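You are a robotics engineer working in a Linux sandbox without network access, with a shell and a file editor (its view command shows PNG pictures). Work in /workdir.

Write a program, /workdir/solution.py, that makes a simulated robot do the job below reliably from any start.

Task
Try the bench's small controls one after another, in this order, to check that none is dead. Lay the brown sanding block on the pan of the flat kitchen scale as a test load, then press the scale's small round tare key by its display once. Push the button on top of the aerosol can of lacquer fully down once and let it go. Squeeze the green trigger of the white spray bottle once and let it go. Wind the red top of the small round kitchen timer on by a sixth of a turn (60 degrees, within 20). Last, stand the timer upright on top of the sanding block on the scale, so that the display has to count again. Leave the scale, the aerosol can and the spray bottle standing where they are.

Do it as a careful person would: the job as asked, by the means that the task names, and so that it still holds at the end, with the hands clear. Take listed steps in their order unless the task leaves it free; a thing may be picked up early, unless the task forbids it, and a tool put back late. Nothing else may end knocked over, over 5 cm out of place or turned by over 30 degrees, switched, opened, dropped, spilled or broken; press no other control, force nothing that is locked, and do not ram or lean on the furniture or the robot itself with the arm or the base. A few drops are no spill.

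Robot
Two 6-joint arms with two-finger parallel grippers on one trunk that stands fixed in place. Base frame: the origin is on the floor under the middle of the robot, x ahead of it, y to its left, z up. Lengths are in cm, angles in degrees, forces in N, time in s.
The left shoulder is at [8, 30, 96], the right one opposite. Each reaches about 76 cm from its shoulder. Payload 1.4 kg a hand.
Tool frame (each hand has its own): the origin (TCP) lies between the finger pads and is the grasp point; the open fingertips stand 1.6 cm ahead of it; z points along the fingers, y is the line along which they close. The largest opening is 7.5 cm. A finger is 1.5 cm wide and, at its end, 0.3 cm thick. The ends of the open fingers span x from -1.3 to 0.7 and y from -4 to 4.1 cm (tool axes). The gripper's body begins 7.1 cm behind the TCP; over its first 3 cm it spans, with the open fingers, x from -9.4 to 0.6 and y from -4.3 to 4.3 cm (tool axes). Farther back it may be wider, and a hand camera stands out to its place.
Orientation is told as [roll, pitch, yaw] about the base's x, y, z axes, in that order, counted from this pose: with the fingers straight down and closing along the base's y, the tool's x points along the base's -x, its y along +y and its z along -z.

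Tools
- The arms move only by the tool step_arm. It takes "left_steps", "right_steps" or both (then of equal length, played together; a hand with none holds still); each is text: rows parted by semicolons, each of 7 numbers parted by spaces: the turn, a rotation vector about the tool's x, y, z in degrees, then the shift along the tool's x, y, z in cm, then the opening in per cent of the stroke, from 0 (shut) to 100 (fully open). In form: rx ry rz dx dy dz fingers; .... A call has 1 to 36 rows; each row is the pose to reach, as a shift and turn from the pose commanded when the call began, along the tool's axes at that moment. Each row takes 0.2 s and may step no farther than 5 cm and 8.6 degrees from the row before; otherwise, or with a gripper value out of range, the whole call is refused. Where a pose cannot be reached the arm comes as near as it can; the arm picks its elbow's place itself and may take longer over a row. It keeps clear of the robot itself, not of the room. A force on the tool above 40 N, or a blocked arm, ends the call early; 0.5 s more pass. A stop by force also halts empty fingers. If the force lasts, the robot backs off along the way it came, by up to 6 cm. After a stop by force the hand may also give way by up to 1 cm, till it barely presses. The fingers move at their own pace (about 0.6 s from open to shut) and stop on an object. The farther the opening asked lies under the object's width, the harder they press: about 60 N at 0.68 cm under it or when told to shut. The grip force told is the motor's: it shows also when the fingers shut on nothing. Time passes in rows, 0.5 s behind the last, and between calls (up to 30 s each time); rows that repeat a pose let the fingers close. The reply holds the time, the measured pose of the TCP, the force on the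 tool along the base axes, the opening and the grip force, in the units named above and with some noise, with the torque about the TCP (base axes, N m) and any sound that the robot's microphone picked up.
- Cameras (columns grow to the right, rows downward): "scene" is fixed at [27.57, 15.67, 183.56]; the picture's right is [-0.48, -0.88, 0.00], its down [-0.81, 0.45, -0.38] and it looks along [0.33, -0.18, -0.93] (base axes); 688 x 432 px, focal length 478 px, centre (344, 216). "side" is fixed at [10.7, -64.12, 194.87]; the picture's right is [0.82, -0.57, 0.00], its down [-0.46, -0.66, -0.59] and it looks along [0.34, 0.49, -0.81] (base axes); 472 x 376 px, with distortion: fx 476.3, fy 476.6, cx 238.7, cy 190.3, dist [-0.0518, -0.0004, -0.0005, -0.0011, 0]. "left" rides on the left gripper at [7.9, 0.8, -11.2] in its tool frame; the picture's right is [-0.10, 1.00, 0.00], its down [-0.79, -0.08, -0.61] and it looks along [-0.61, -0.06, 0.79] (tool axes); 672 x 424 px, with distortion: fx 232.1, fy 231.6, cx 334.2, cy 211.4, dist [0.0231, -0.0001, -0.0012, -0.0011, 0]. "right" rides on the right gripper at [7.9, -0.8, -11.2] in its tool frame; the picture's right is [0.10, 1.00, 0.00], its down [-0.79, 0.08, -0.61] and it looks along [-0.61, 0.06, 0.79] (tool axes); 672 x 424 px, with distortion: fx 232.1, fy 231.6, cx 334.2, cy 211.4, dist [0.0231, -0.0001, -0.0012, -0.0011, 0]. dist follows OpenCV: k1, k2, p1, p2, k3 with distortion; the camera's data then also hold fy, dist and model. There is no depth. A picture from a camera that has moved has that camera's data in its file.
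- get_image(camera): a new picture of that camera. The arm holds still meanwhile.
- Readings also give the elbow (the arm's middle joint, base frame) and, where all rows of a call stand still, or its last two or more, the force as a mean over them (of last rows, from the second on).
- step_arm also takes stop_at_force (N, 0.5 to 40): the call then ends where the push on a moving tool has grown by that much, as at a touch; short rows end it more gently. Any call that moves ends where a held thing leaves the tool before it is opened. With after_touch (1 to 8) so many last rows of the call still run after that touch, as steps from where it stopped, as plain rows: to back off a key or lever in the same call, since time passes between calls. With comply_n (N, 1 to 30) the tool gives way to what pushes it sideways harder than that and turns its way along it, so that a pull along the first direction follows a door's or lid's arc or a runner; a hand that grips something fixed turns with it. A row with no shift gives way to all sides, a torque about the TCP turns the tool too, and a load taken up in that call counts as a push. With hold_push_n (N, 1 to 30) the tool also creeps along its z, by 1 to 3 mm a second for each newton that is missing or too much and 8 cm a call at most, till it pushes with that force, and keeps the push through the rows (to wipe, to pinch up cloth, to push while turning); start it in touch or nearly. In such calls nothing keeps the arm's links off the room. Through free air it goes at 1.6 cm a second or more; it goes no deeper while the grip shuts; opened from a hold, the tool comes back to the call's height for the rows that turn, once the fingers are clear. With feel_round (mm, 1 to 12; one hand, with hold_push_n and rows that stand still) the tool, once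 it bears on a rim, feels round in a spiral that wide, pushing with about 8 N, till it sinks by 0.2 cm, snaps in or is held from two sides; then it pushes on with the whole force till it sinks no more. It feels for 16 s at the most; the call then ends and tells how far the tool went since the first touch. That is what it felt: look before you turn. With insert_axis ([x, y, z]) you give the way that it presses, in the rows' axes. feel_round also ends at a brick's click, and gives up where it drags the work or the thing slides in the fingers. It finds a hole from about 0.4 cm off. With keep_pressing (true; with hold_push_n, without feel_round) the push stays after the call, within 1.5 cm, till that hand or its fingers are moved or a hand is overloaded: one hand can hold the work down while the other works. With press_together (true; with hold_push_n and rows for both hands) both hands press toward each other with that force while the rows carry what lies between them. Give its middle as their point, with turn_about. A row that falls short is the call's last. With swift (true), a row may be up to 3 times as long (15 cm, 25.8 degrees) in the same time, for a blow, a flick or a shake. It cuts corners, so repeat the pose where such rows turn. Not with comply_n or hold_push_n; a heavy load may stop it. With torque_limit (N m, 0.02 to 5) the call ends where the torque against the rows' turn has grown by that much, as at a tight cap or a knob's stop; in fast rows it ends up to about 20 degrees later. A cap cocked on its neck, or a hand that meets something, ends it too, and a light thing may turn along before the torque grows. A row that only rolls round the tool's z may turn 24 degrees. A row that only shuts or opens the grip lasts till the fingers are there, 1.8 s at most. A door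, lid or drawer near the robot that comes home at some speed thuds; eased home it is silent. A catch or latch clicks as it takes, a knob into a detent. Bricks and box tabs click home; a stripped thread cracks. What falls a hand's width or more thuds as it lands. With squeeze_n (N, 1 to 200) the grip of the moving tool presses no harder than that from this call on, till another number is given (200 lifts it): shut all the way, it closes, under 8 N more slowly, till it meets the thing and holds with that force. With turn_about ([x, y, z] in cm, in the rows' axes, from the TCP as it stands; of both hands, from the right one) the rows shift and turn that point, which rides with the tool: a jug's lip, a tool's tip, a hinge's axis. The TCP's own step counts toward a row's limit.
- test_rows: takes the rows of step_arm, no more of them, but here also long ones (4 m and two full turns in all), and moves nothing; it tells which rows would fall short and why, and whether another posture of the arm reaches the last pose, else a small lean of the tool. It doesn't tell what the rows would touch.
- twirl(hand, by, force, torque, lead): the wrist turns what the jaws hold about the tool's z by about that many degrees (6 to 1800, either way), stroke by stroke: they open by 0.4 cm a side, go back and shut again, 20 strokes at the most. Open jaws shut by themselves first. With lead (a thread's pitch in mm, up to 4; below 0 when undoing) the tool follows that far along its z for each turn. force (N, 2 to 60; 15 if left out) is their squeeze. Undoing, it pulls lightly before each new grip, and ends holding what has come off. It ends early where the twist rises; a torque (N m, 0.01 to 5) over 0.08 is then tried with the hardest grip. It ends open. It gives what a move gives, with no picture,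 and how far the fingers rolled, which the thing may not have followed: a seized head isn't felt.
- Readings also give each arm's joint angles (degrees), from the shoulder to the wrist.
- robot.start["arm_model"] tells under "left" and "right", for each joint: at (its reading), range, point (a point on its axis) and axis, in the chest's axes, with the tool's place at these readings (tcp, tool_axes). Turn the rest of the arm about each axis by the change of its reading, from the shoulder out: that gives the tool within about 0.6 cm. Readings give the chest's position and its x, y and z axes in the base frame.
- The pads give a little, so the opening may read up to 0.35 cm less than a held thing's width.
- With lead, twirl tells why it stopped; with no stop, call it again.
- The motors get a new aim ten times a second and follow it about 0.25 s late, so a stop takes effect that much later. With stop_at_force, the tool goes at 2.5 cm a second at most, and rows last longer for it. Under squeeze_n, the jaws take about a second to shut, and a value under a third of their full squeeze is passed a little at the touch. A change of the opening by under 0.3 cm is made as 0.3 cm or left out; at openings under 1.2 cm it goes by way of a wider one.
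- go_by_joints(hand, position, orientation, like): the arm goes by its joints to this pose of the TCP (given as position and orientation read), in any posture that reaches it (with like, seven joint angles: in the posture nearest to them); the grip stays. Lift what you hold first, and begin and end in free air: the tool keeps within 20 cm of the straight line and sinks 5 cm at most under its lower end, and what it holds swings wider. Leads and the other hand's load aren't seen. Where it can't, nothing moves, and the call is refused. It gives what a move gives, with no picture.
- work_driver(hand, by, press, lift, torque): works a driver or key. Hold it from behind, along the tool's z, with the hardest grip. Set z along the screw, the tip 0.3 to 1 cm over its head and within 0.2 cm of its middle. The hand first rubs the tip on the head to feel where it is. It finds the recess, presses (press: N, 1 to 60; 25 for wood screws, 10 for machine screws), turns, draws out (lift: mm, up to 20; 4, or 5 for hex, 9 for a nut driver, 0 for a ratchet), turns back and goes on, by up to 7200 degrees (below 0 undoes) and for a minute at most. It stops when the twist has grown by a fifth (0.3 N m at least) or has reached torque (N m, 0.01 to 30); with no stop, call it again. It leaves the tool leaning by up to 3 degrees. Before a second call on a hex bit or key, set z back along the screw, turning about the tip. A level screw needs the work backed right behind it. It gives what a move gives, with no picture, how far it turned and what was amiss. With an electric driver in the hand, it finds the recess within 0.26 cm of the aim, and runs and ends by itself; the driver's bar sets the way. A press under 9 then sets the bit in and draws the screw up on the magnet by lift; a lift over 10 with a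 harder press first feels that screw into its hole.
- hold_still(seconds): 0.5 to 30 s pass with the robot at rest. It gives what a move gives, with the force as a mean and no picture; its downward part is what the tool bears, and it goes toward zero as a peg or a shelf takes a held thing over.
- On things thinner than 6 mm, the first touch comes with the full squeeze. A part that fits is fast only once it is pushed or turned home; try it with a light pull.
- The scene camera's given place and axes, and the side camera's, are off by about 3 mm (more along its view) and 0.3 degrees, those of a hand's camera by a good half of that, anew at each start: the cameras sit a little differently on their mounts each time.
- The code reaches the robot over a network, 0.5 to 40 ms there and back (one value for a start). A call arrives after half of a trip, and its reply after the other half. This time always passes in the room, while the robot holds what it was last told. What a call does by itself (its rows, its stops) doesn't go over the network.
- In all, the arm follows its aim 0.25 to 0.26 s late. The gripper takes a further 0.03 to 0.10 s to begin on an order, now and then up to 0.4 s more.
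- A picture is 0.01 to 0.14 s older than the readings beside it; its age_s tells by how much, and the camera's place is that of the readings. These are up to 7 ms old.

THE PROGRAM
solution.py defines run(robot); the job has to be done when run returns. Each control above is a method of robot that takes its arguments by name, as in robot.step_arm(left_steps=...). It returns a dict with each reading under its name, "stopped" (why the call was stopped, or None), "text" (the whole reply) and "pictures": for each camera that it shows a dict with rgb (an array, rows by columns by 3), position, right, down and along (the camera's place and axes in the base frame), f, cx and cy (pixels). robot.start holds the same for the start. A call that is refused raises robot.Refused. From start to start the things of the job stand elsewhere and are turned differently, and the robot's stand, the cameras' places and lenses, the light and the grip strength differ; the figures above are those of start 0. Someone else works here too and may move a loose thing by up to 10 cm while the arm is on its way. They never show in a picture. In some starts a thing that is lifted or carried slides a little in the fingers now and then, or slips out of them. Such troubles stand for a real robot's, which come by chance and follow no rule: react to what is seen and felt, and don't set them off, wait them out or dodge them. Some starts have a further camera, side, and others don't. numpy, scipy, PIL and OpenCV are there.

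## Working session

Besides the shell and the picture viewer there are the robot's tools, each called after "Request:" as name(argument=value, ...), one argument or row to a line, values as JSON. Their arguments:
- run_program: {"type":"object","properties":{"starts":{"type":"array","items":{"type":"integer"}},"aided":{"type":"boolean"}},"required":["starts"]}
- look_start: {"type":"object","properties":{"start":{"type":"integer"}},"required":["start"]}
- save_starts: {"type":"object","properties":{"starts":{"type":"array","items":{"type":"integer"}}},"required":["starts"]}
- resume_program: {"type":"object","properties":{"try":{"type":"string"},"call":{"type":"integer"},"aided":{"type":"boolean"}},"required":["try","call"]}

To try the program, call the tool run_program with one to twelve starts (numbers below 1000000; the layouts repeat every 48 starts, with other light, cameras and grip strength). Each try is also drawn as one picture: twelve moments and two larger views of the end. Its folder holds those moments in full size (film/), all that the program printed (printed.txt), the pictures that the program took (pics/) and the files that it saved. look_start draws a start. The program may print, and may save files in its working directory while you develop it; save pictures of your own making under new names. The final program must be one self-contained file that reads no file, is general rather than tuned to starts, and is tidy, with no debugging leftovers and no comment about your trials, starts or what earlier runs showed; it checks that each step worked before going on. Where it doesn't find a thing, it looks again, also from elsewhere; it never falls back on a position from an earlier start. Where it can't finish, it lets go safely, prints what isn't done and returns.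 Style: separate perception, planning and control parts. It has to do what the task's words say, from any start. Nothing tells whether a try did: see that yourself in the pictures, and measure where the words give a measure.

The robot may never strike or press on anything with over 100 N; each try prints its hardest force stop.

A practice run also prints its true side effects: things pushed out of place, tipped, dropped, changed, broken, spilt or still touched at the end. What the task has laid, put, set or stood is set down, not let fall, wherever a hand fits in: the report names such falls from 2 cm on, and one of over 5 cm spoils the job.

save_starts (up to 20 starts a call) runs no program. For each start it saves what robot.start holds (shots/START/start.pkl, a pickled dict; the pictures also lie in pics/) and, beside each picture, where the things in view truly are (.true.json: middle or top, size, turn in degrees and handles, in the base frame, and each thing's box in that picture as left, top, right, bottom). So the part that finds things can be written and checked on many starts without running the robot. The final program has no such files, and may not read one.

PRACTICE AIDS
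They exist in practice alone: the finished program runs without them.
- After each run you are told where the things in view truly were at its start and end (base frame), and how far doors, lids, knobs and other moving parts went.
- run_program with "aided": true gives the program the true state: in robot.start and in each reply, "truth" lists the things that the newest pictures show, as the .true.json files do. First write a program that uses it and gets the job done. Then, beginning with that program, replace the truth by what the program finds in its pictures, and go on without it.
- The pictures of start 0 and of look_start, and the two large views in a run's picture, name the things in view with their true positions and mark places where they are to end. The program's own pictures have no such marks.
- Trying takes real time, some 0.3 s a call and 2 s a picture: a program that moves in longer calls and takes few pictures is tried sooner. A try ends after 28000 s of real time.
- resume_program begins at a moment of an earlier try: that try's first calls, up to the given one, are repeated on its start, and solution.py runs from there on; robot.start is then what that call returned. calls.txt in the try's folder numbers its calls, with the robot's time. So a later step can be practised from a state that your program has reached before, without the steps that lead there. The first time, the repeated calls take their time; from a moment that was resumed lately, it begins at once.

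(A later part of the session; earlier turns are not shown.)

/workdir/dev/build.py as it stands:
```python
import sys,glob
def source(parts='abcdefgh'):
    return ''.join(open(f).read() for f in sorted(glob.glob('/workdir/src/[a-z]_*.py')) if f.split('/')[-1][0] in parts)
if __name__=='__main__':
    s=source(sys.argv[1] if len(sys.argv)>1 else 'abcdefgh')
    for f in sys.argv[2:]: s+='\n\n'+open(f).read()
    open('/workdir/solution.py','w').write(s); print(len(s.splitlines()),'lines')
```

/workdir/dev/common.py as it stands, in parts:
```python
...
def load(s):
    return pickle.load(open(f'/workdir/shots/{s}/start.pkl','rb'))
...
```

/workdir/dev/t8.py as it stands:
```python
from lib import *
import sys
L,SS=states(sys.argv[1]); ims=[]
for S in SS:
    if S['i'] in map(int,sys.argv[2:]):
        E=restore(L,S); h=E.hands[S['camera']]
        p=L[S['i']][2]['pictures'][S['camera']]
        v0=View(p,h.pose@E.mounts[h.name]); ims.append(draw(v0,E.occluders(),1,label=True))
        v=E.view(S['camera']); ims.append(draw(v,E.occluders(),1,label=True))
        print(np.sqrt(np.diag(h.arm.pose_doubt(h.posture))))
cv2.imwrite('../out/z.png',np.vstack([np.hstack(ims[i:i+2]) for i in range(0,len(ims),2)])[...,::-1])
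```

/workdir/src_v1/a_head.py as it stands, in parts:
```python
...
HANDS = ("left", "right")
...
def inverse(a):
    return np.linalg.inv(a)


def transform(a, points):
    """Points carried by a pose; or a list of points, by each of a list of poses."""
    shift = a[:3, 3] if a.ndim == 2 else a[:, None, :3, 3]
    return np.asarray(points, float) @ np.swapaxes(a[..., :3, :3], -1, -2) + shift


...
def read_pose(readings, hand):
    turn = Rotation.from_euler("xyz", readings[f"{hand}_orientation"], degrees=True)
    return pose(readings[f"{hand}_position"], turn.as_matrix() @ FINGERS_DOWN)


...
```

```bash
cd /workdir/dev; export OMP_NUM_THREADS=1; cat > t28.py <<'E'
from lib import *
import sys,glob
# where the load truly sits relative to the read TCP, call by call, while it is held
for d in sorted(sum((glob.glob('/workdir/runs/%03d_start%s'%(int(a.split(':')[0]),(a+':*').split(':')[1])) for a in sys.argv[1:]),[])):
    import pickle
    L=pickle.load(open(d+'/log.pkl','rb')); prev={}
    for i,(n,k,o) in enumerate(L):
        if not o or 'truth' not in o or n!='step_arm': continue
        for h in HANDS:
            if not(5.6<o[h+'_opening']<6.7 and o[h+'_grip_force']>10): prev.pop(h,None); continue
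            T=read_pose(o,h)
            c=[t for t in o['truth'] if t['name'] in('sanding block','kitchen timer')]
            if not c: continue
            t=min(c,key=lambda t:np.linalg.norm(np.array(t['centre'])-T[:3,3]+[0,0,1.7]))
            rel=transform(inverse(T),t['centre'])
            if h in prev and prev[h][2]==t['name'] and (np.linalg.norm(rel-prev[h][0])>.6 or abs(t['tilt']-prev[h][1])>4): print(d[-11:],i,t['name'][-5:],'rel',prev[h][0],'->',rel,'world',T[:3,:3]@(rel-prev[h][0]),'tilt',prev[h][1],t['tilt'],'z',t['centre'][2],'open',o[h+'_opening'],o[h+'_grip_force'])
            prev[h]=rel,t['tilt'],t['name']
E
python3 t28.py 23 24 25 26 30; python3 t8.py 30:35 104 109 113
```

```text
/023_start0 87 timer rel [3.97 0.22 3.51] -> [ 3.6  -0.24  3.73] world [ 0.12 -0.61  0.09] tilt 0 0 z 81.7 open 6.01 35.5
/023_start0 99 timer rel [2.48 0.11 1.53] -> [2.57 0.75 1.33] world [-0.    0.67  0.04] tilt 1 0 z 88.6 open 6.08 35.9
023_start13 27 block rel [ 1.21 -0.87  2.37] -> [ 1.31 -0.36  2.06] world [-0.35  0.45  0.2 ] tilt 0 0 z 85.2 open 6.11 38.4
023_start13 84 timer rel [ 2.18 -0.09  1.67] -> [2.33 0.75 1.98] world [ 0.38  0.77 -0.32] tilt 1 0 z 88.1 open 6.11 40.9
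/024_start2 90 timer rel [ 1.57 -0.04  2.06] -> [1.51 0.74 2.02] world [0.31 0.73 0.05] tilt 1 4 z 88.4 open 6.08 38.0
/024_start3 96 timer rel [ 3.17 -0.2   0.61] -> [ 2.87 -0.74  0.71] world [-0.05 -0.59  0.2 ] tilt 0 1 z 81.8 open 6.08 35.3
/024_start5 115 timer rel [2.35 0.06 1.92] -> [2.43 0.78 2.16] world [ 0.5   0.54 -0.2 ] tilt 1 1 z 88.4 open 6.12 35.1
025_start10 86 timer rel [3.74 0.64 3.95] -> [ 3.98 -0.18  3.86] world [-0.73 -0.44 -0.12] tilt 0 0 z 81.7 open 6.05 34.9
025_start10 97 timer rel [2.88 0.49 3.51] -> [ 3.12 -0.12  3.37] world [-0.59 -0.3  -0.07] tilt 0 0 z 81.7 open 6.1 34.8
025_start10 110 timer rel [3.24 0.5  3.97] -> [ 3.45 -0.32  3.82] world [-0.75 -0.42 -0.05] tilt 0 0 z 81.7 open 6.08 36.3
025_start10 120 timer rel [3.58 0.47 3.8 ] -> [ 3.75 -0.11  3.8 ] world [-0.46 -0.38 -0.13] tilt 0 0 z 81.7 open 6.05 35.5
025_start10 134 timer rel [3.98 0.54 3.9 ] -> [ 4.26 -0.04  3.87] world [-0.39 -0.48 -0.17] tilt 0 0 z 81.7 open 6.02 34.4
025_start10 147 timer rel [3.79 0.52 3.95] -> [ 3.99 -0.08  3.88] world [-0.35 -0.52 -0.08] tilt 0 0 z 81.7 open 6.05 35.8
025_start10 173 timer rel [1.52 0.09 1.84] -> [1.54 0.81 1.9 ] world [ 0.27  0.67 -0.08] tilt 0 1 z 88.2 open 6.13 35.6
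025_start11 23 block rel [1.67 0.38 1.61] -> [2.29 0.78 2.6 ] world [ 0.31  0.22 -1.18] tilt 0 7 z 84.6 open 6.06 39.4
025_start11 26 block rel [2.33 0.8  2.6 ] -> [2.45 0.79 2.39] world [-0.21  0.1   0.07] tilt 6 0 z 83.3 open 6.06 39.6
025_start16 25 block rel [0.84 1.8  1.14] -> [0.41 0.97 0.97] world [ 0.56 -0.7   0.34] tilt 0 1 z 85.8 open 6.14 36.0
025_start17 92 timer rel [2.13 0.31 1.71] -> [ 2.87 -0.14  1.77] world [-0.63 -0.08 -0.6 ] tilt 0 0 z 81.7 open 6.02 33.5
025_start17 109 timer rel [2.47 0.36 1.27] -> [ 2.67 -0.16  0.86] world [-0.66 -0.17  0.11] tilt 0 0 z 81.7 open 6.06 36.3
025_start17 121 timer rel [2.3  0.35 1.66] -> [ 2.48 -0.12  1.27] world [-0.61 -0.15  0.12] tilt 0 0 z 81.7 open 6.08 35.8
025_start17 148 timer rel [ 1.41  0.28 -0.27] -> [ 1.36 -0.24  0.05] world [ 0.06 -0.55 -0.24] tilt 1 0 z 88.2 open 6.08 35.8
025_start18 71 timer rel [2.77 0.25 4.38] -> [ 2.91 -0.33  4.24] world [-0.36 -0.5   0.02] tilt 0 0 z 81.7 open 6.08 35.9
025_start18 96 timer rel [ 1.82 -0.27  1.86] -> [2.12 0.42 1.92] world [ 0.2   0.69 -0.21] tilt 1 0 z 88.4 open 6.1 35.2
025_start19 23 block rel [ 2.62 -0.08  0.97] -> [2.01 0.08 1.04] world [-0.08  0.5   0.37] tilt 0 0 z 85.8 open 6.12 35.5
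025_start19 71 timer rel [4.2  0.37 2.96] -> [ 4.45 -0.19  2.57] world [-0.72 -0.13  0.  ] tilt 0 0 z 81.7 open 6.1 31.9
025_start19 81 timer rel [4.15 0.45 3.3 ] -> [ 4.36 -0.18  2.85] world [-0.78 -0.16  0.06] tilt 0 0 z 81.7 open 6.08 32.9
025_start19 98 timer rel [4.4  0.59 3.03] -> [ 4.53 -0.19  2.49] world [-0.9  -0.27  0.17] tilt 0 1 z 81.8 open 6.1 31.8
025_start19 113 timer rel [3.77 0.56 2.77] -> [ 3.86 -0.01  2.44] world [-0.49 -0.43  0.1 ] tilt 0 1 z 81.8 open 6.1 32.8
025_start19 125 timer rel [3.97 0.63 3.24] -> [4.29 0.01 2.86] world [-0.67 -0.42 -0.05] tilt 0 0 z 81.7 open 6.1 35.6
/025_start9 25 block rel [2.74 1.18 2.87] -> [2.94 1.98 2.99] world [ 0.08  0.77 -0.3 ] tilt 0 0 z 86.4 open 6.12 36.6
/025_start9 80 timer rel [5.56 0.57 2.9 ] -> [ 5.22 -0.17  2.87] world [-0.35 -0.67  0.28] tilt 0 0 z 81.7 open 6.07 36.4
/025_start9 95 timer rel [5.2  0.45 3.32] -> [ 4.94 -0.34  3.15] world [-0.5  -0.63  0.28] tilt 0 0 z 81.7 open 6.1 36.2
/025_start9 107 timer rel [5.32 0.33 3.62] -> [ 4.9  -0.39  3.41] world [-0.41 -0.62  0.44] tilt 0 1 z 81.8 open 6.07 36.3
/025_start9 120 timer rel [3.83 0.21 2.26] -> [3.99 1.61 2.3 ] world [ 0.41  1.34 -0.21] tilt 0 0 z 88.5 open 6.1 35.6
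026_start21 24 block rel [4.34 0.11 1.55] -> [3.1  0.97 1.87] world [-0.94  1.2   0.27] tilt 1 1 z 85.4 open 6.1 35.9
026_start24 121 timer rel [1.96 0.05 1.77] -> [1.88 0.69 1.8 ] world [0.2  0.62 0.04] tilt 0 0 z 88.5 open 6.14 35.3
026_start25 67 timer rel [1.75 0.02 2.66] -> [2.18 0.23 3.1 ] world [ 0.06  0.18 -0.62] tilt 0 0 z 81.7 open 6.09 34.6
026_start25 113 timer rel [ 0.7  -0.04  0.79] -> [ 0.88 -0.78  0.7 ] world [-0.3  -0.72 -0.01] tilt 1 0 z 88.5 open 6.12 35.3
026_start26 89 timer rel [ 2.81 -0.21  3.69] -> [ 2.43 -0.51  4.06] world [ 0.25 -0.55 -0.06] tilt 0 0 z 81.7 open 6.03 38.5
026_start26 105 timer rel [ 3.46 -0.16  3.89] -> [ 2.97 -0.42  4.13] world [ 0.29 -0.52  0.11] tilt 0 1 z 81.8 open 6.09 38.5
026_start26 122 timer rel [2.92 0.   3.79] -> [ 3.14 -0.49  4.19] world [-0.21 -0.44 -0.46] tilt 0 1 z 81.7 open 6.03 36.2
026_start26 171 timer rel [ 1.72 -0.2   1.87] -> [1.52 0.62 1.94] world [0.24 0.81 0.04] tilt 0 1 z 88.5 open 6.09 39.2
026_start28 108 timer rel [ 0.54 -0.43  1.77] -> [ 0.3  -0.4   1.45] world [0.04 0.04 0.41] tilt 0 12 z 85.4 open 6.12 35.9
030_start24 24 block rel [1.81 0.27 1.93] -> [2.07 0.79 2.17] world [ 0.17  0.48 -0.36] tilt 0 2 z 85.2 open 6.11 33.9
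030_start29 25 block rel [ 2.93 -0.24  2.07] -> [2.13 0.04 2.19] world [-0.03  0.77  0.38] tilt 0 1 z 86.4 open 6.1 36.0
030_start29 69 timer rel [3.77 0.88 4.03] -> [4.19 0.1  3.48] world [-1.02 -0.17  0.06] tilt 0 0 z 81.7 open 6.1 32.3
030_start29 82 timer rel [4.   0.78 3.87] -> [4.46 0.1  3.17] world [-1.07  0.16  0.07] tilt 0 0 z 81.7 open 6.08 32.5
030_start29 97 timer rel [3.88 0.81 4.17] -> [4.26 0.42 3.81] world [-0.65 -0.1  -0.02] tilt 0 0 z 81.7 open 6.08 32.4
030_start29 110 timer rel [3.95 0.88 4.03] -> [4.41 0.43 3.66] world [-0.7  -0.19 -0.13] tilt 0 0 z 81.7 open 6.1 32.4
030_start29 121 timer rel [2.49 0.91 2.26] -> [2.27 1.51 2.58] world [ 0.56  0.44 -0.07] tilt 1 0 z 88.5 open 6.1 32.1
030_start30 30 block rel [ 1.12 -1.49  2.97] -> [ 1.36 -1.01  2.58] world [-0.41  0.47  0.2 ] tilt 0 0 z 85.3 open 6.08 34.8
030_start30 74 timer rel [3.95 0.5  3.85] -> [ 4.22 -0.21  3.21] world [-0.97 -0.04  0.17] tilt 0 0 z 81.7 open 6.05 35.2
030_start30 85 timer rel [3.93 0.4  3.9 ] -> [ 4.2  -0.25  3.41] world [-0.85 -0.07  0.08] tilt 0 0 z 81.7 open 6.05 34.6
030_start30 98 timer rel [4.07 0.34 3.74] -> [ 4.31 -0.3   3.21] world [-0.85 -0.07  0.12] tilt 0 0 z 81.7 open 6.08 35.4
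030_start30 109 timer rel [3.78 0.43 3.86] -> [ 4.   -0.29  3.31] world [-0.92 -0.12  0.15] tilt 0 1 z 81.8 open 6.08 34.4
030_start30 173 timer rel [2.41 0.49 1.76] -> [2.21 1.05 2.04] world [ 0.51  0.41 -0.06] tilt 1 1 z 87.8 open 6.08 32.9
030_start32 147 timer rel [ 2.09 -0.03  2.16] -> [1.78 0.76 2.15] world [0.34 0.75 0.18] tilt 1 0 z 88.6 open 6.11 36.4
030_start33 26 block rel [1.34 0.04 2.11] -> [0.67 0.25 2.15] world [-0.17  0.52  0.44] tilt 0 1 z 85.7 open 6.11 36.8
030_start35 25 block rel [ 2.34 -0.48  2.15] -> [1.63 0.02 2.14] world [-0.5   0.64  0.32] tilt 0 0 z 85.6 open 6.12 32.5
030_start35 106 timer rel [1.38 0.15 1.32] -> [3.44 0.27 2.7 ] world [-0.61  0.18 -2.4 ] tilt 0 1 z 81.8 open 6.02 30.6
030_start37 24 block rel [1.4  0.19 1.04] -> [1.53 0.7  1.35] world [ 0.36  0.38 -0.31] tilt 0 0 z 85.3 open 6.12 35.6
030_start38 156 timer rel [2.75 0.19 1.05] -> [ 2.14 -0.1   0.86] world [ 0.28 -0.25  0.59] tilt 0 1 z 81.8 open 6.12 35.7
030_start38 180 timer rel [2.99 0.31 1.11] -> [2.45 0.02 1.07] world [ 0.34 -0.23  0.45] tilt 0 0 z 81.7 open 6.08 35.8
030_start39 80 timer rel [ 2.89 -0.46  0.98] -> [ 2.53 -0.63  1.63] world [ 0.39 -0.62 -0.18] tilt 0 0 z 81.7 open 6.07 33.8
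030_start39 95 timer rel [ 2.89 -0.46  1.13] -> [ 2.5  -0.52  1.66] world [ 0.44 -0.5  -0.08] tilt 0 0 z 81.7 open 6.1 35.1
030_start39 108 timer rel [ 3.08 -0.43  1.06] -> [ 2.7  -0.52  1.62] world [ 0.42 -0.53 -0.11] tilt 0 0 z 81.7 open 6.1 35.5
030_start39 121 timer rel [ 3.03 -0.38  1.13] -> [ 2.63 -0.55  1.63] world [ 0.36 -0.56 -0.05] tilt 0 0 z 81.7 open 6.07 35.4
[0.12 0.17 0.05 0.25 0.41 0.59]
[0.13 0.14 0.08 0.27 0.29 0.45]
[0.11 0.11 0.04 0.19 0.25 0.36]
```

View /workdir/out/z.png

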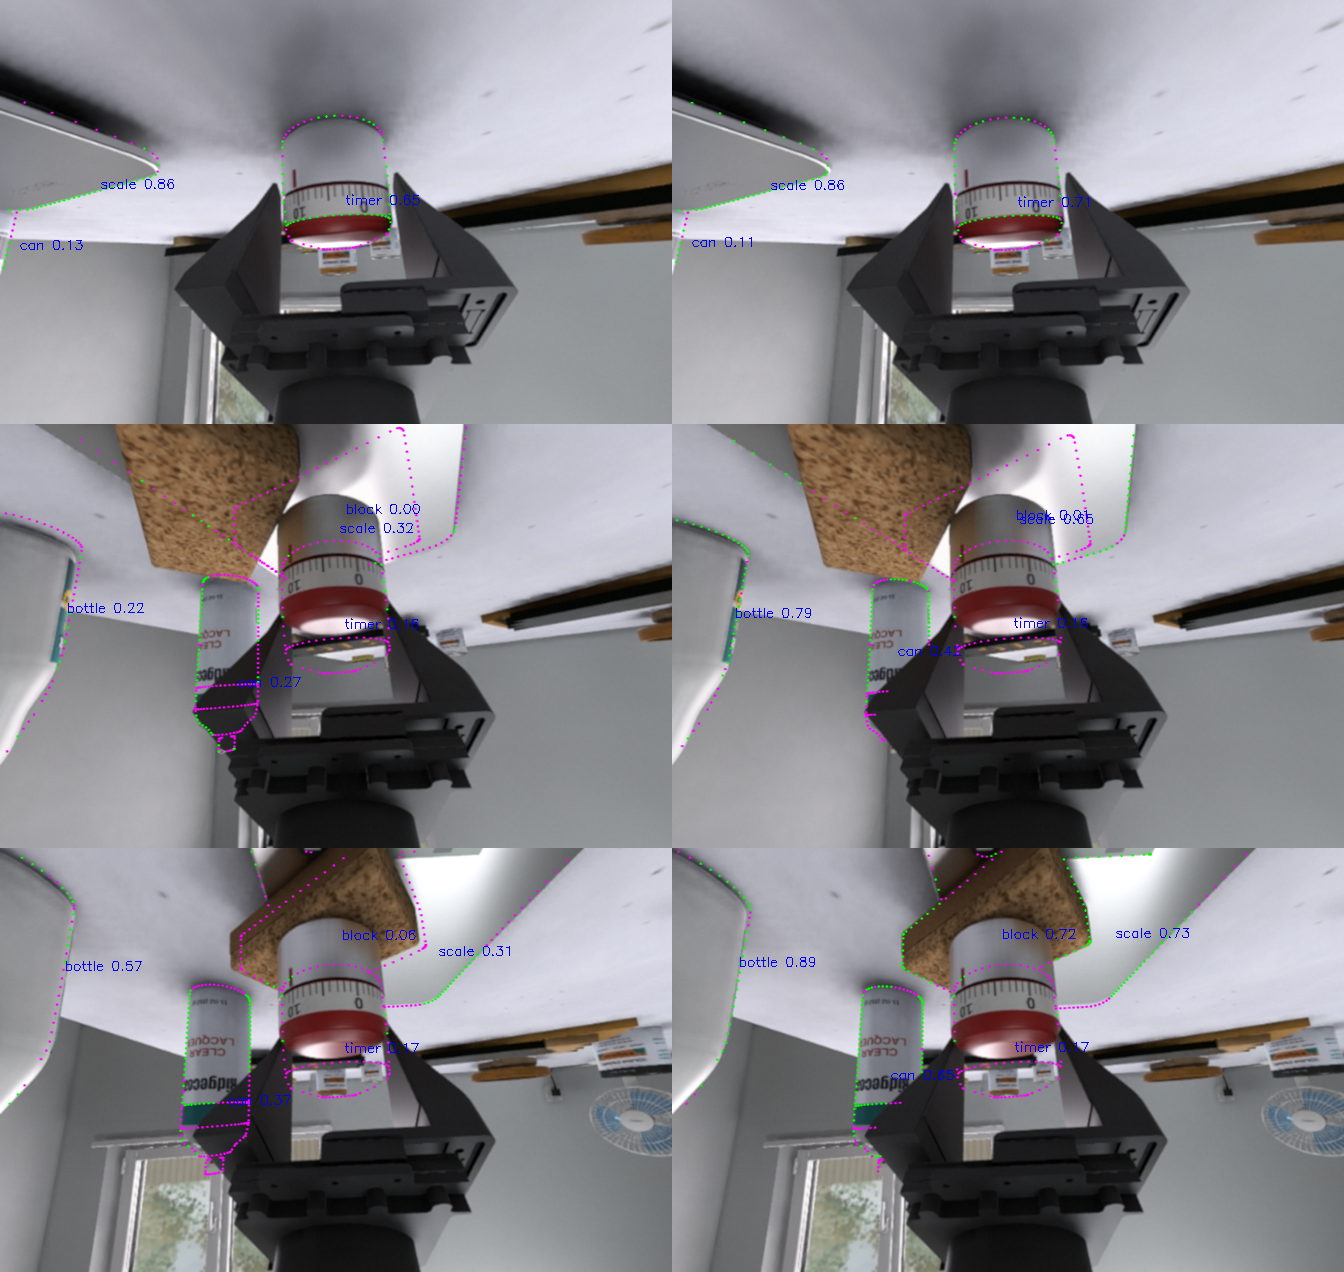

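```bash
cd /workdir/dev; f(){ awk -v a=$2 -v b=$3 '{n=substr($2,2)+0} n>=a&&n<=b' ../runs/$1/out.txt | cut -c1-165; echo; }; f 026_start28 104 120; f 030_start30 131 141; f 030_start39 58 71; f 030_start39 80 84
```

```text
227.8 #104 follow l 2 (56.8,9.7,85.6 az-19 t24) lag [-0.1  0.1 -0.3  0.3  0.5  0.1]
230.5 #106 settle [ 0.02 -0.07 -0.35 -0.1  -0.23  0.02]
230.5 #107 view left sc0.93 ca0.61 st0.79 bl0.92 ti0.62 d=[-0.2  0.3 -0.1  0.3  0.6 -0.2] load ti(58.5,9.1,79.1|-19 lean12)
230.5 #107 look ok   T bl[62.0, -5.6, 83.3]|-20,0 ti[57.0, 9.9, 83.2]|-65,0 65.8 -0.0 -0.0 -0.0
233.3 #108 follow l 1 (54.0,11.0,87.5 az-19 t36) lag [-0.1  0.  -0.4 -0.1  0.2 -0.1]
234.6 #109 settle [-0.05 -0.06  0.11  0.18  0.13 -0.09]
234.6 #110 view left sc0.95 ca0.60 bo0.73 st0.93 bl0.85 ti0.62 d=[ 0.1  0.   0.1 -0.1 -0.2  0.4] load ti(56.8,9.7,82.2|-19)
234.6 #110 look ok   T bl[62.0, -5.6, 83.3]|-20,0 ti[54.6, 10.7, 85.9]|-66,12 65.8 -0.0 -0.0 -0.0
238.1 #111 follow l 2 (54.0,11.0,85.1 az-19 t36) lag [-0.1  0.   0.1 -0.   0.1 -0.1]
240.3 #112 set_fingers (7.5,) 7.50 T bl[62.0, -5.6, 83.3]|-20,0 ti[55.4, 10.7, 81.7]|-62,0 65.4 -0.0 -0.0 -0.0
244.0 #113 follow l 2 (52.7,11.5,91.5 az-19 t48) lag [-0.  -0.1 -0.2  0.3  0.3 -0.3]
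244.0 #114 view left sc0.91 ca0.60 bo0.62 st0.86 bl0.64 ti0.14 d=[ 0.1 -0.1  0.2  0.  -0.3 -0.3]
244.0 #115 view scene sc1.00 ca0.69 bo0.67 bl1.00 ti0.62
244.0 #116 view side sc0.79 ca0.74 bo0.76 st0.95 bl1.00 ti0.75
244.0 #116 search timer ti(55.7,10.6,80.0|0)
244.0 #116 look NO ti(55.7,10.6,80.0|0)  T bl[62.0, -5.6, 83.3]|-20,0 ti[55.4, 10.7, 81.7]|-62,0 64.9 -0.0 -0.0 -0.0
251.1 #117 follow l 1 (32.0,36.0,108.0 az-22 t43) lag [-0.1 -0.   0.   0.3 -0.1 -0. ]
251.1 #118 view scene sc1.00 ca0.69 bo0.64 st0.88 bl1.00 ti0.72
251.1 #119 view side sc0.81 ca0.74 bo0.77 st0.95 bl1.00 ti0.79
251.1 #120 view left sc0.90 ca0.76 bo0.65 st0.60 bl0.92 ti0.65 d=[ 0.  -0.1  0.1 -0.2 -0.4 -0.3]

275.0 #132 settle [ 0.02 -0.06 -0.15  0.24 -0.01  0.04]
275.0 #133 view left ti0.88 d=[ 0.  -0.  -0.2  0.1 -0.   0. ]
275.0 #133 look ok ti(67.2,13.0,80.0|0)  T bl[52.0, -4.8, 83.3]|0,0 ti[67.0, 13.0, 81.7]|-47,0 32.3 -0.0 -0.0 -0.0
280.5 #137 settle [ 0.25 -0.07  0.44 -0.08 -0.82  0.19]
280.5 #138 view left ti0.87 d=[-0.2 -0.1 -0.  -0.1  0.5 -0.3]
280.5 #138 look ok ti(67.2,13.0,80.0|0)  T bl[52.0, -4.8, 83.3]|0,0 ti[67.0, 13.0, 81.7]|-47,0 31.7 -0.0 -0.0 -0.0
280.5 #138 dial 31.0 bl[52.0, -4.8, 83.3]|0,0 ti[67.0, 13.0, 81.7]|-47,0 31.7 -0.0 -0.0 -0.0
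283.6 #139 set_fingers (0,) 5.43 T bl[52.0, -4.8, 83.3]|0,0 ti[67.2, 12.8, 82.0]|-51,5 32.1 -0.0 -0.0 -0.0
283.6 #139 TROUBLE Failure('the fingers have missed the dial') bl[52.0, -4.8, 83.3]|0,0 ti[67.2, 12.8, 82.0]|-51,5 32.1 -0.0 -0.0 -0.0
285.8 #140 set_fingers (7.5,) 7.50 T bl[52.0, -4.8, 83.3]|0,0 ti[67.5, 12.8, 81.7]|-51,0 31.7 -0.0 -0.0 -0.0
288.9 #141 follow l 2 (67.3,13.0,90.2 az14 t52) lag [-0.1  0.1 -0.7  0.   0.7 -0.1]

116.1 #58 view right bo0.74 d=[-0.1 -0.  -0.3 -0.1  0.3 -0. ]
116.1 #58 look ok bo(45.4,-30.8,80.0|0)  T bl[51.9, -5.0, 83.3]|20,0 ti[65.4, 13.1, 81.7]|-179,0 0.0 -0.0 -0.0 -0.0
120.2 #61 settle [-0.09 -0.02 -0.25 -0.02  0.61 -0.1 ]
120.2 #62 view right bo0.78 d=[-0.1 -0.  -0.1 -0.1  0.2  0. ]
120.2 #62 look ok bo(45.6,-30.8,80.0|0)  T bl[51.9, -5.0, 83.3]|20,0 ti[65.4, 13.1, 81.7]|-179,0 0.0 -0.0 -0.0 -0.0
125.7 #66 settle [-0.12 -0.07 -0.35  0.05  1.03 -0.01]
125.7 #67 view right bo0.79 d=[-0.   0.1  0.   0.3  0.1  0.2]
125.7 #67 look ok bo(45.7,-30.8,80.0|-1)  T bl[51.9, -5.0, 83.3]|20,0 ti[65.4, 13.1, 81.7]|-179,0 0.0 -0.0 -0.0 -0.0
128.8 #68 HEARD click
128.8 #68 set_fingers (0,) 5.23 T bl[51.9, -5.0, 83.3]|20,0 ti[65.4, 13.1, 81.7]|-179,0 0.0 -0.0 -0.0 20.0
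130.9 #69 set_fingers (7.5,) 7.49 T bl[51.9, -5.0, 83.3]|20,0 ti[65.4, 13.1, 81.7]|-179,0 0.0 -0.0 -0.0 -0.0
134.2 #70 follow r 2 (38.7,-32.2,99.9 az0 t84) lag [-0.   0.1  0.1  0.1 -0.4  0.2]
134.2 #70 squeeze_trigger ========== DONE
137.6 #71 follow r 1 (32.0,-36.0,108.0 az22 t43) lag [ 0.1 -0.1 -0.3  0.2  0.4 -0.3]

159.4 #80 twist (60, -1.8, 0.6) [ 0.02 -0.03  0.05 -0.14 -0.26 -0.23] T bl[51.9, -5.0, 83.3]|20,0 ti[65.6, 13.4, 81.7]|128,0 3.2 -0.0 -0.0 -0.0
161.5 #81 set_fingers (7.5,) 7.46 T bl[51.9, -5.0, 83.3]|20,0 ti[65.6, 13.4, 81.7]|128,0 2.8 -0.0 -0.0 -0.0
161.5 #82 view left sc0.62 ti0.71 ca0.54 bo0.02 bl0.67 d=[-0.2 -0.1  0.   0.1  0.6  0.3]
161.5 #83 view scene sc1.00 ti0.19 ca0.68 st0.89 bo0.25 bl0.99
161.5 #84 view side sc0.78 ti0.73 ca0.71 st0.96 bo0.72 bl0.93
161.5 #84 search bottle bo(45.2,-30.7,80.0|-9)
161.5 #84 look NO ti(66.0,13.4,80.0|0)  T bl[51.9, -5.0, 83.3]|20,0 ti[65.6, 13.4, 81.7]|128,0 2.6 -0.0 -0.0 -0.0
161.5 #84 set_fingers (7.5,) 7.46 T bl[51.9, -5.0, 83.3]|20,0 ti[65.6, 13.4, 81.7]|128,0 2.6 -0.0 -0.0 -0.0
```

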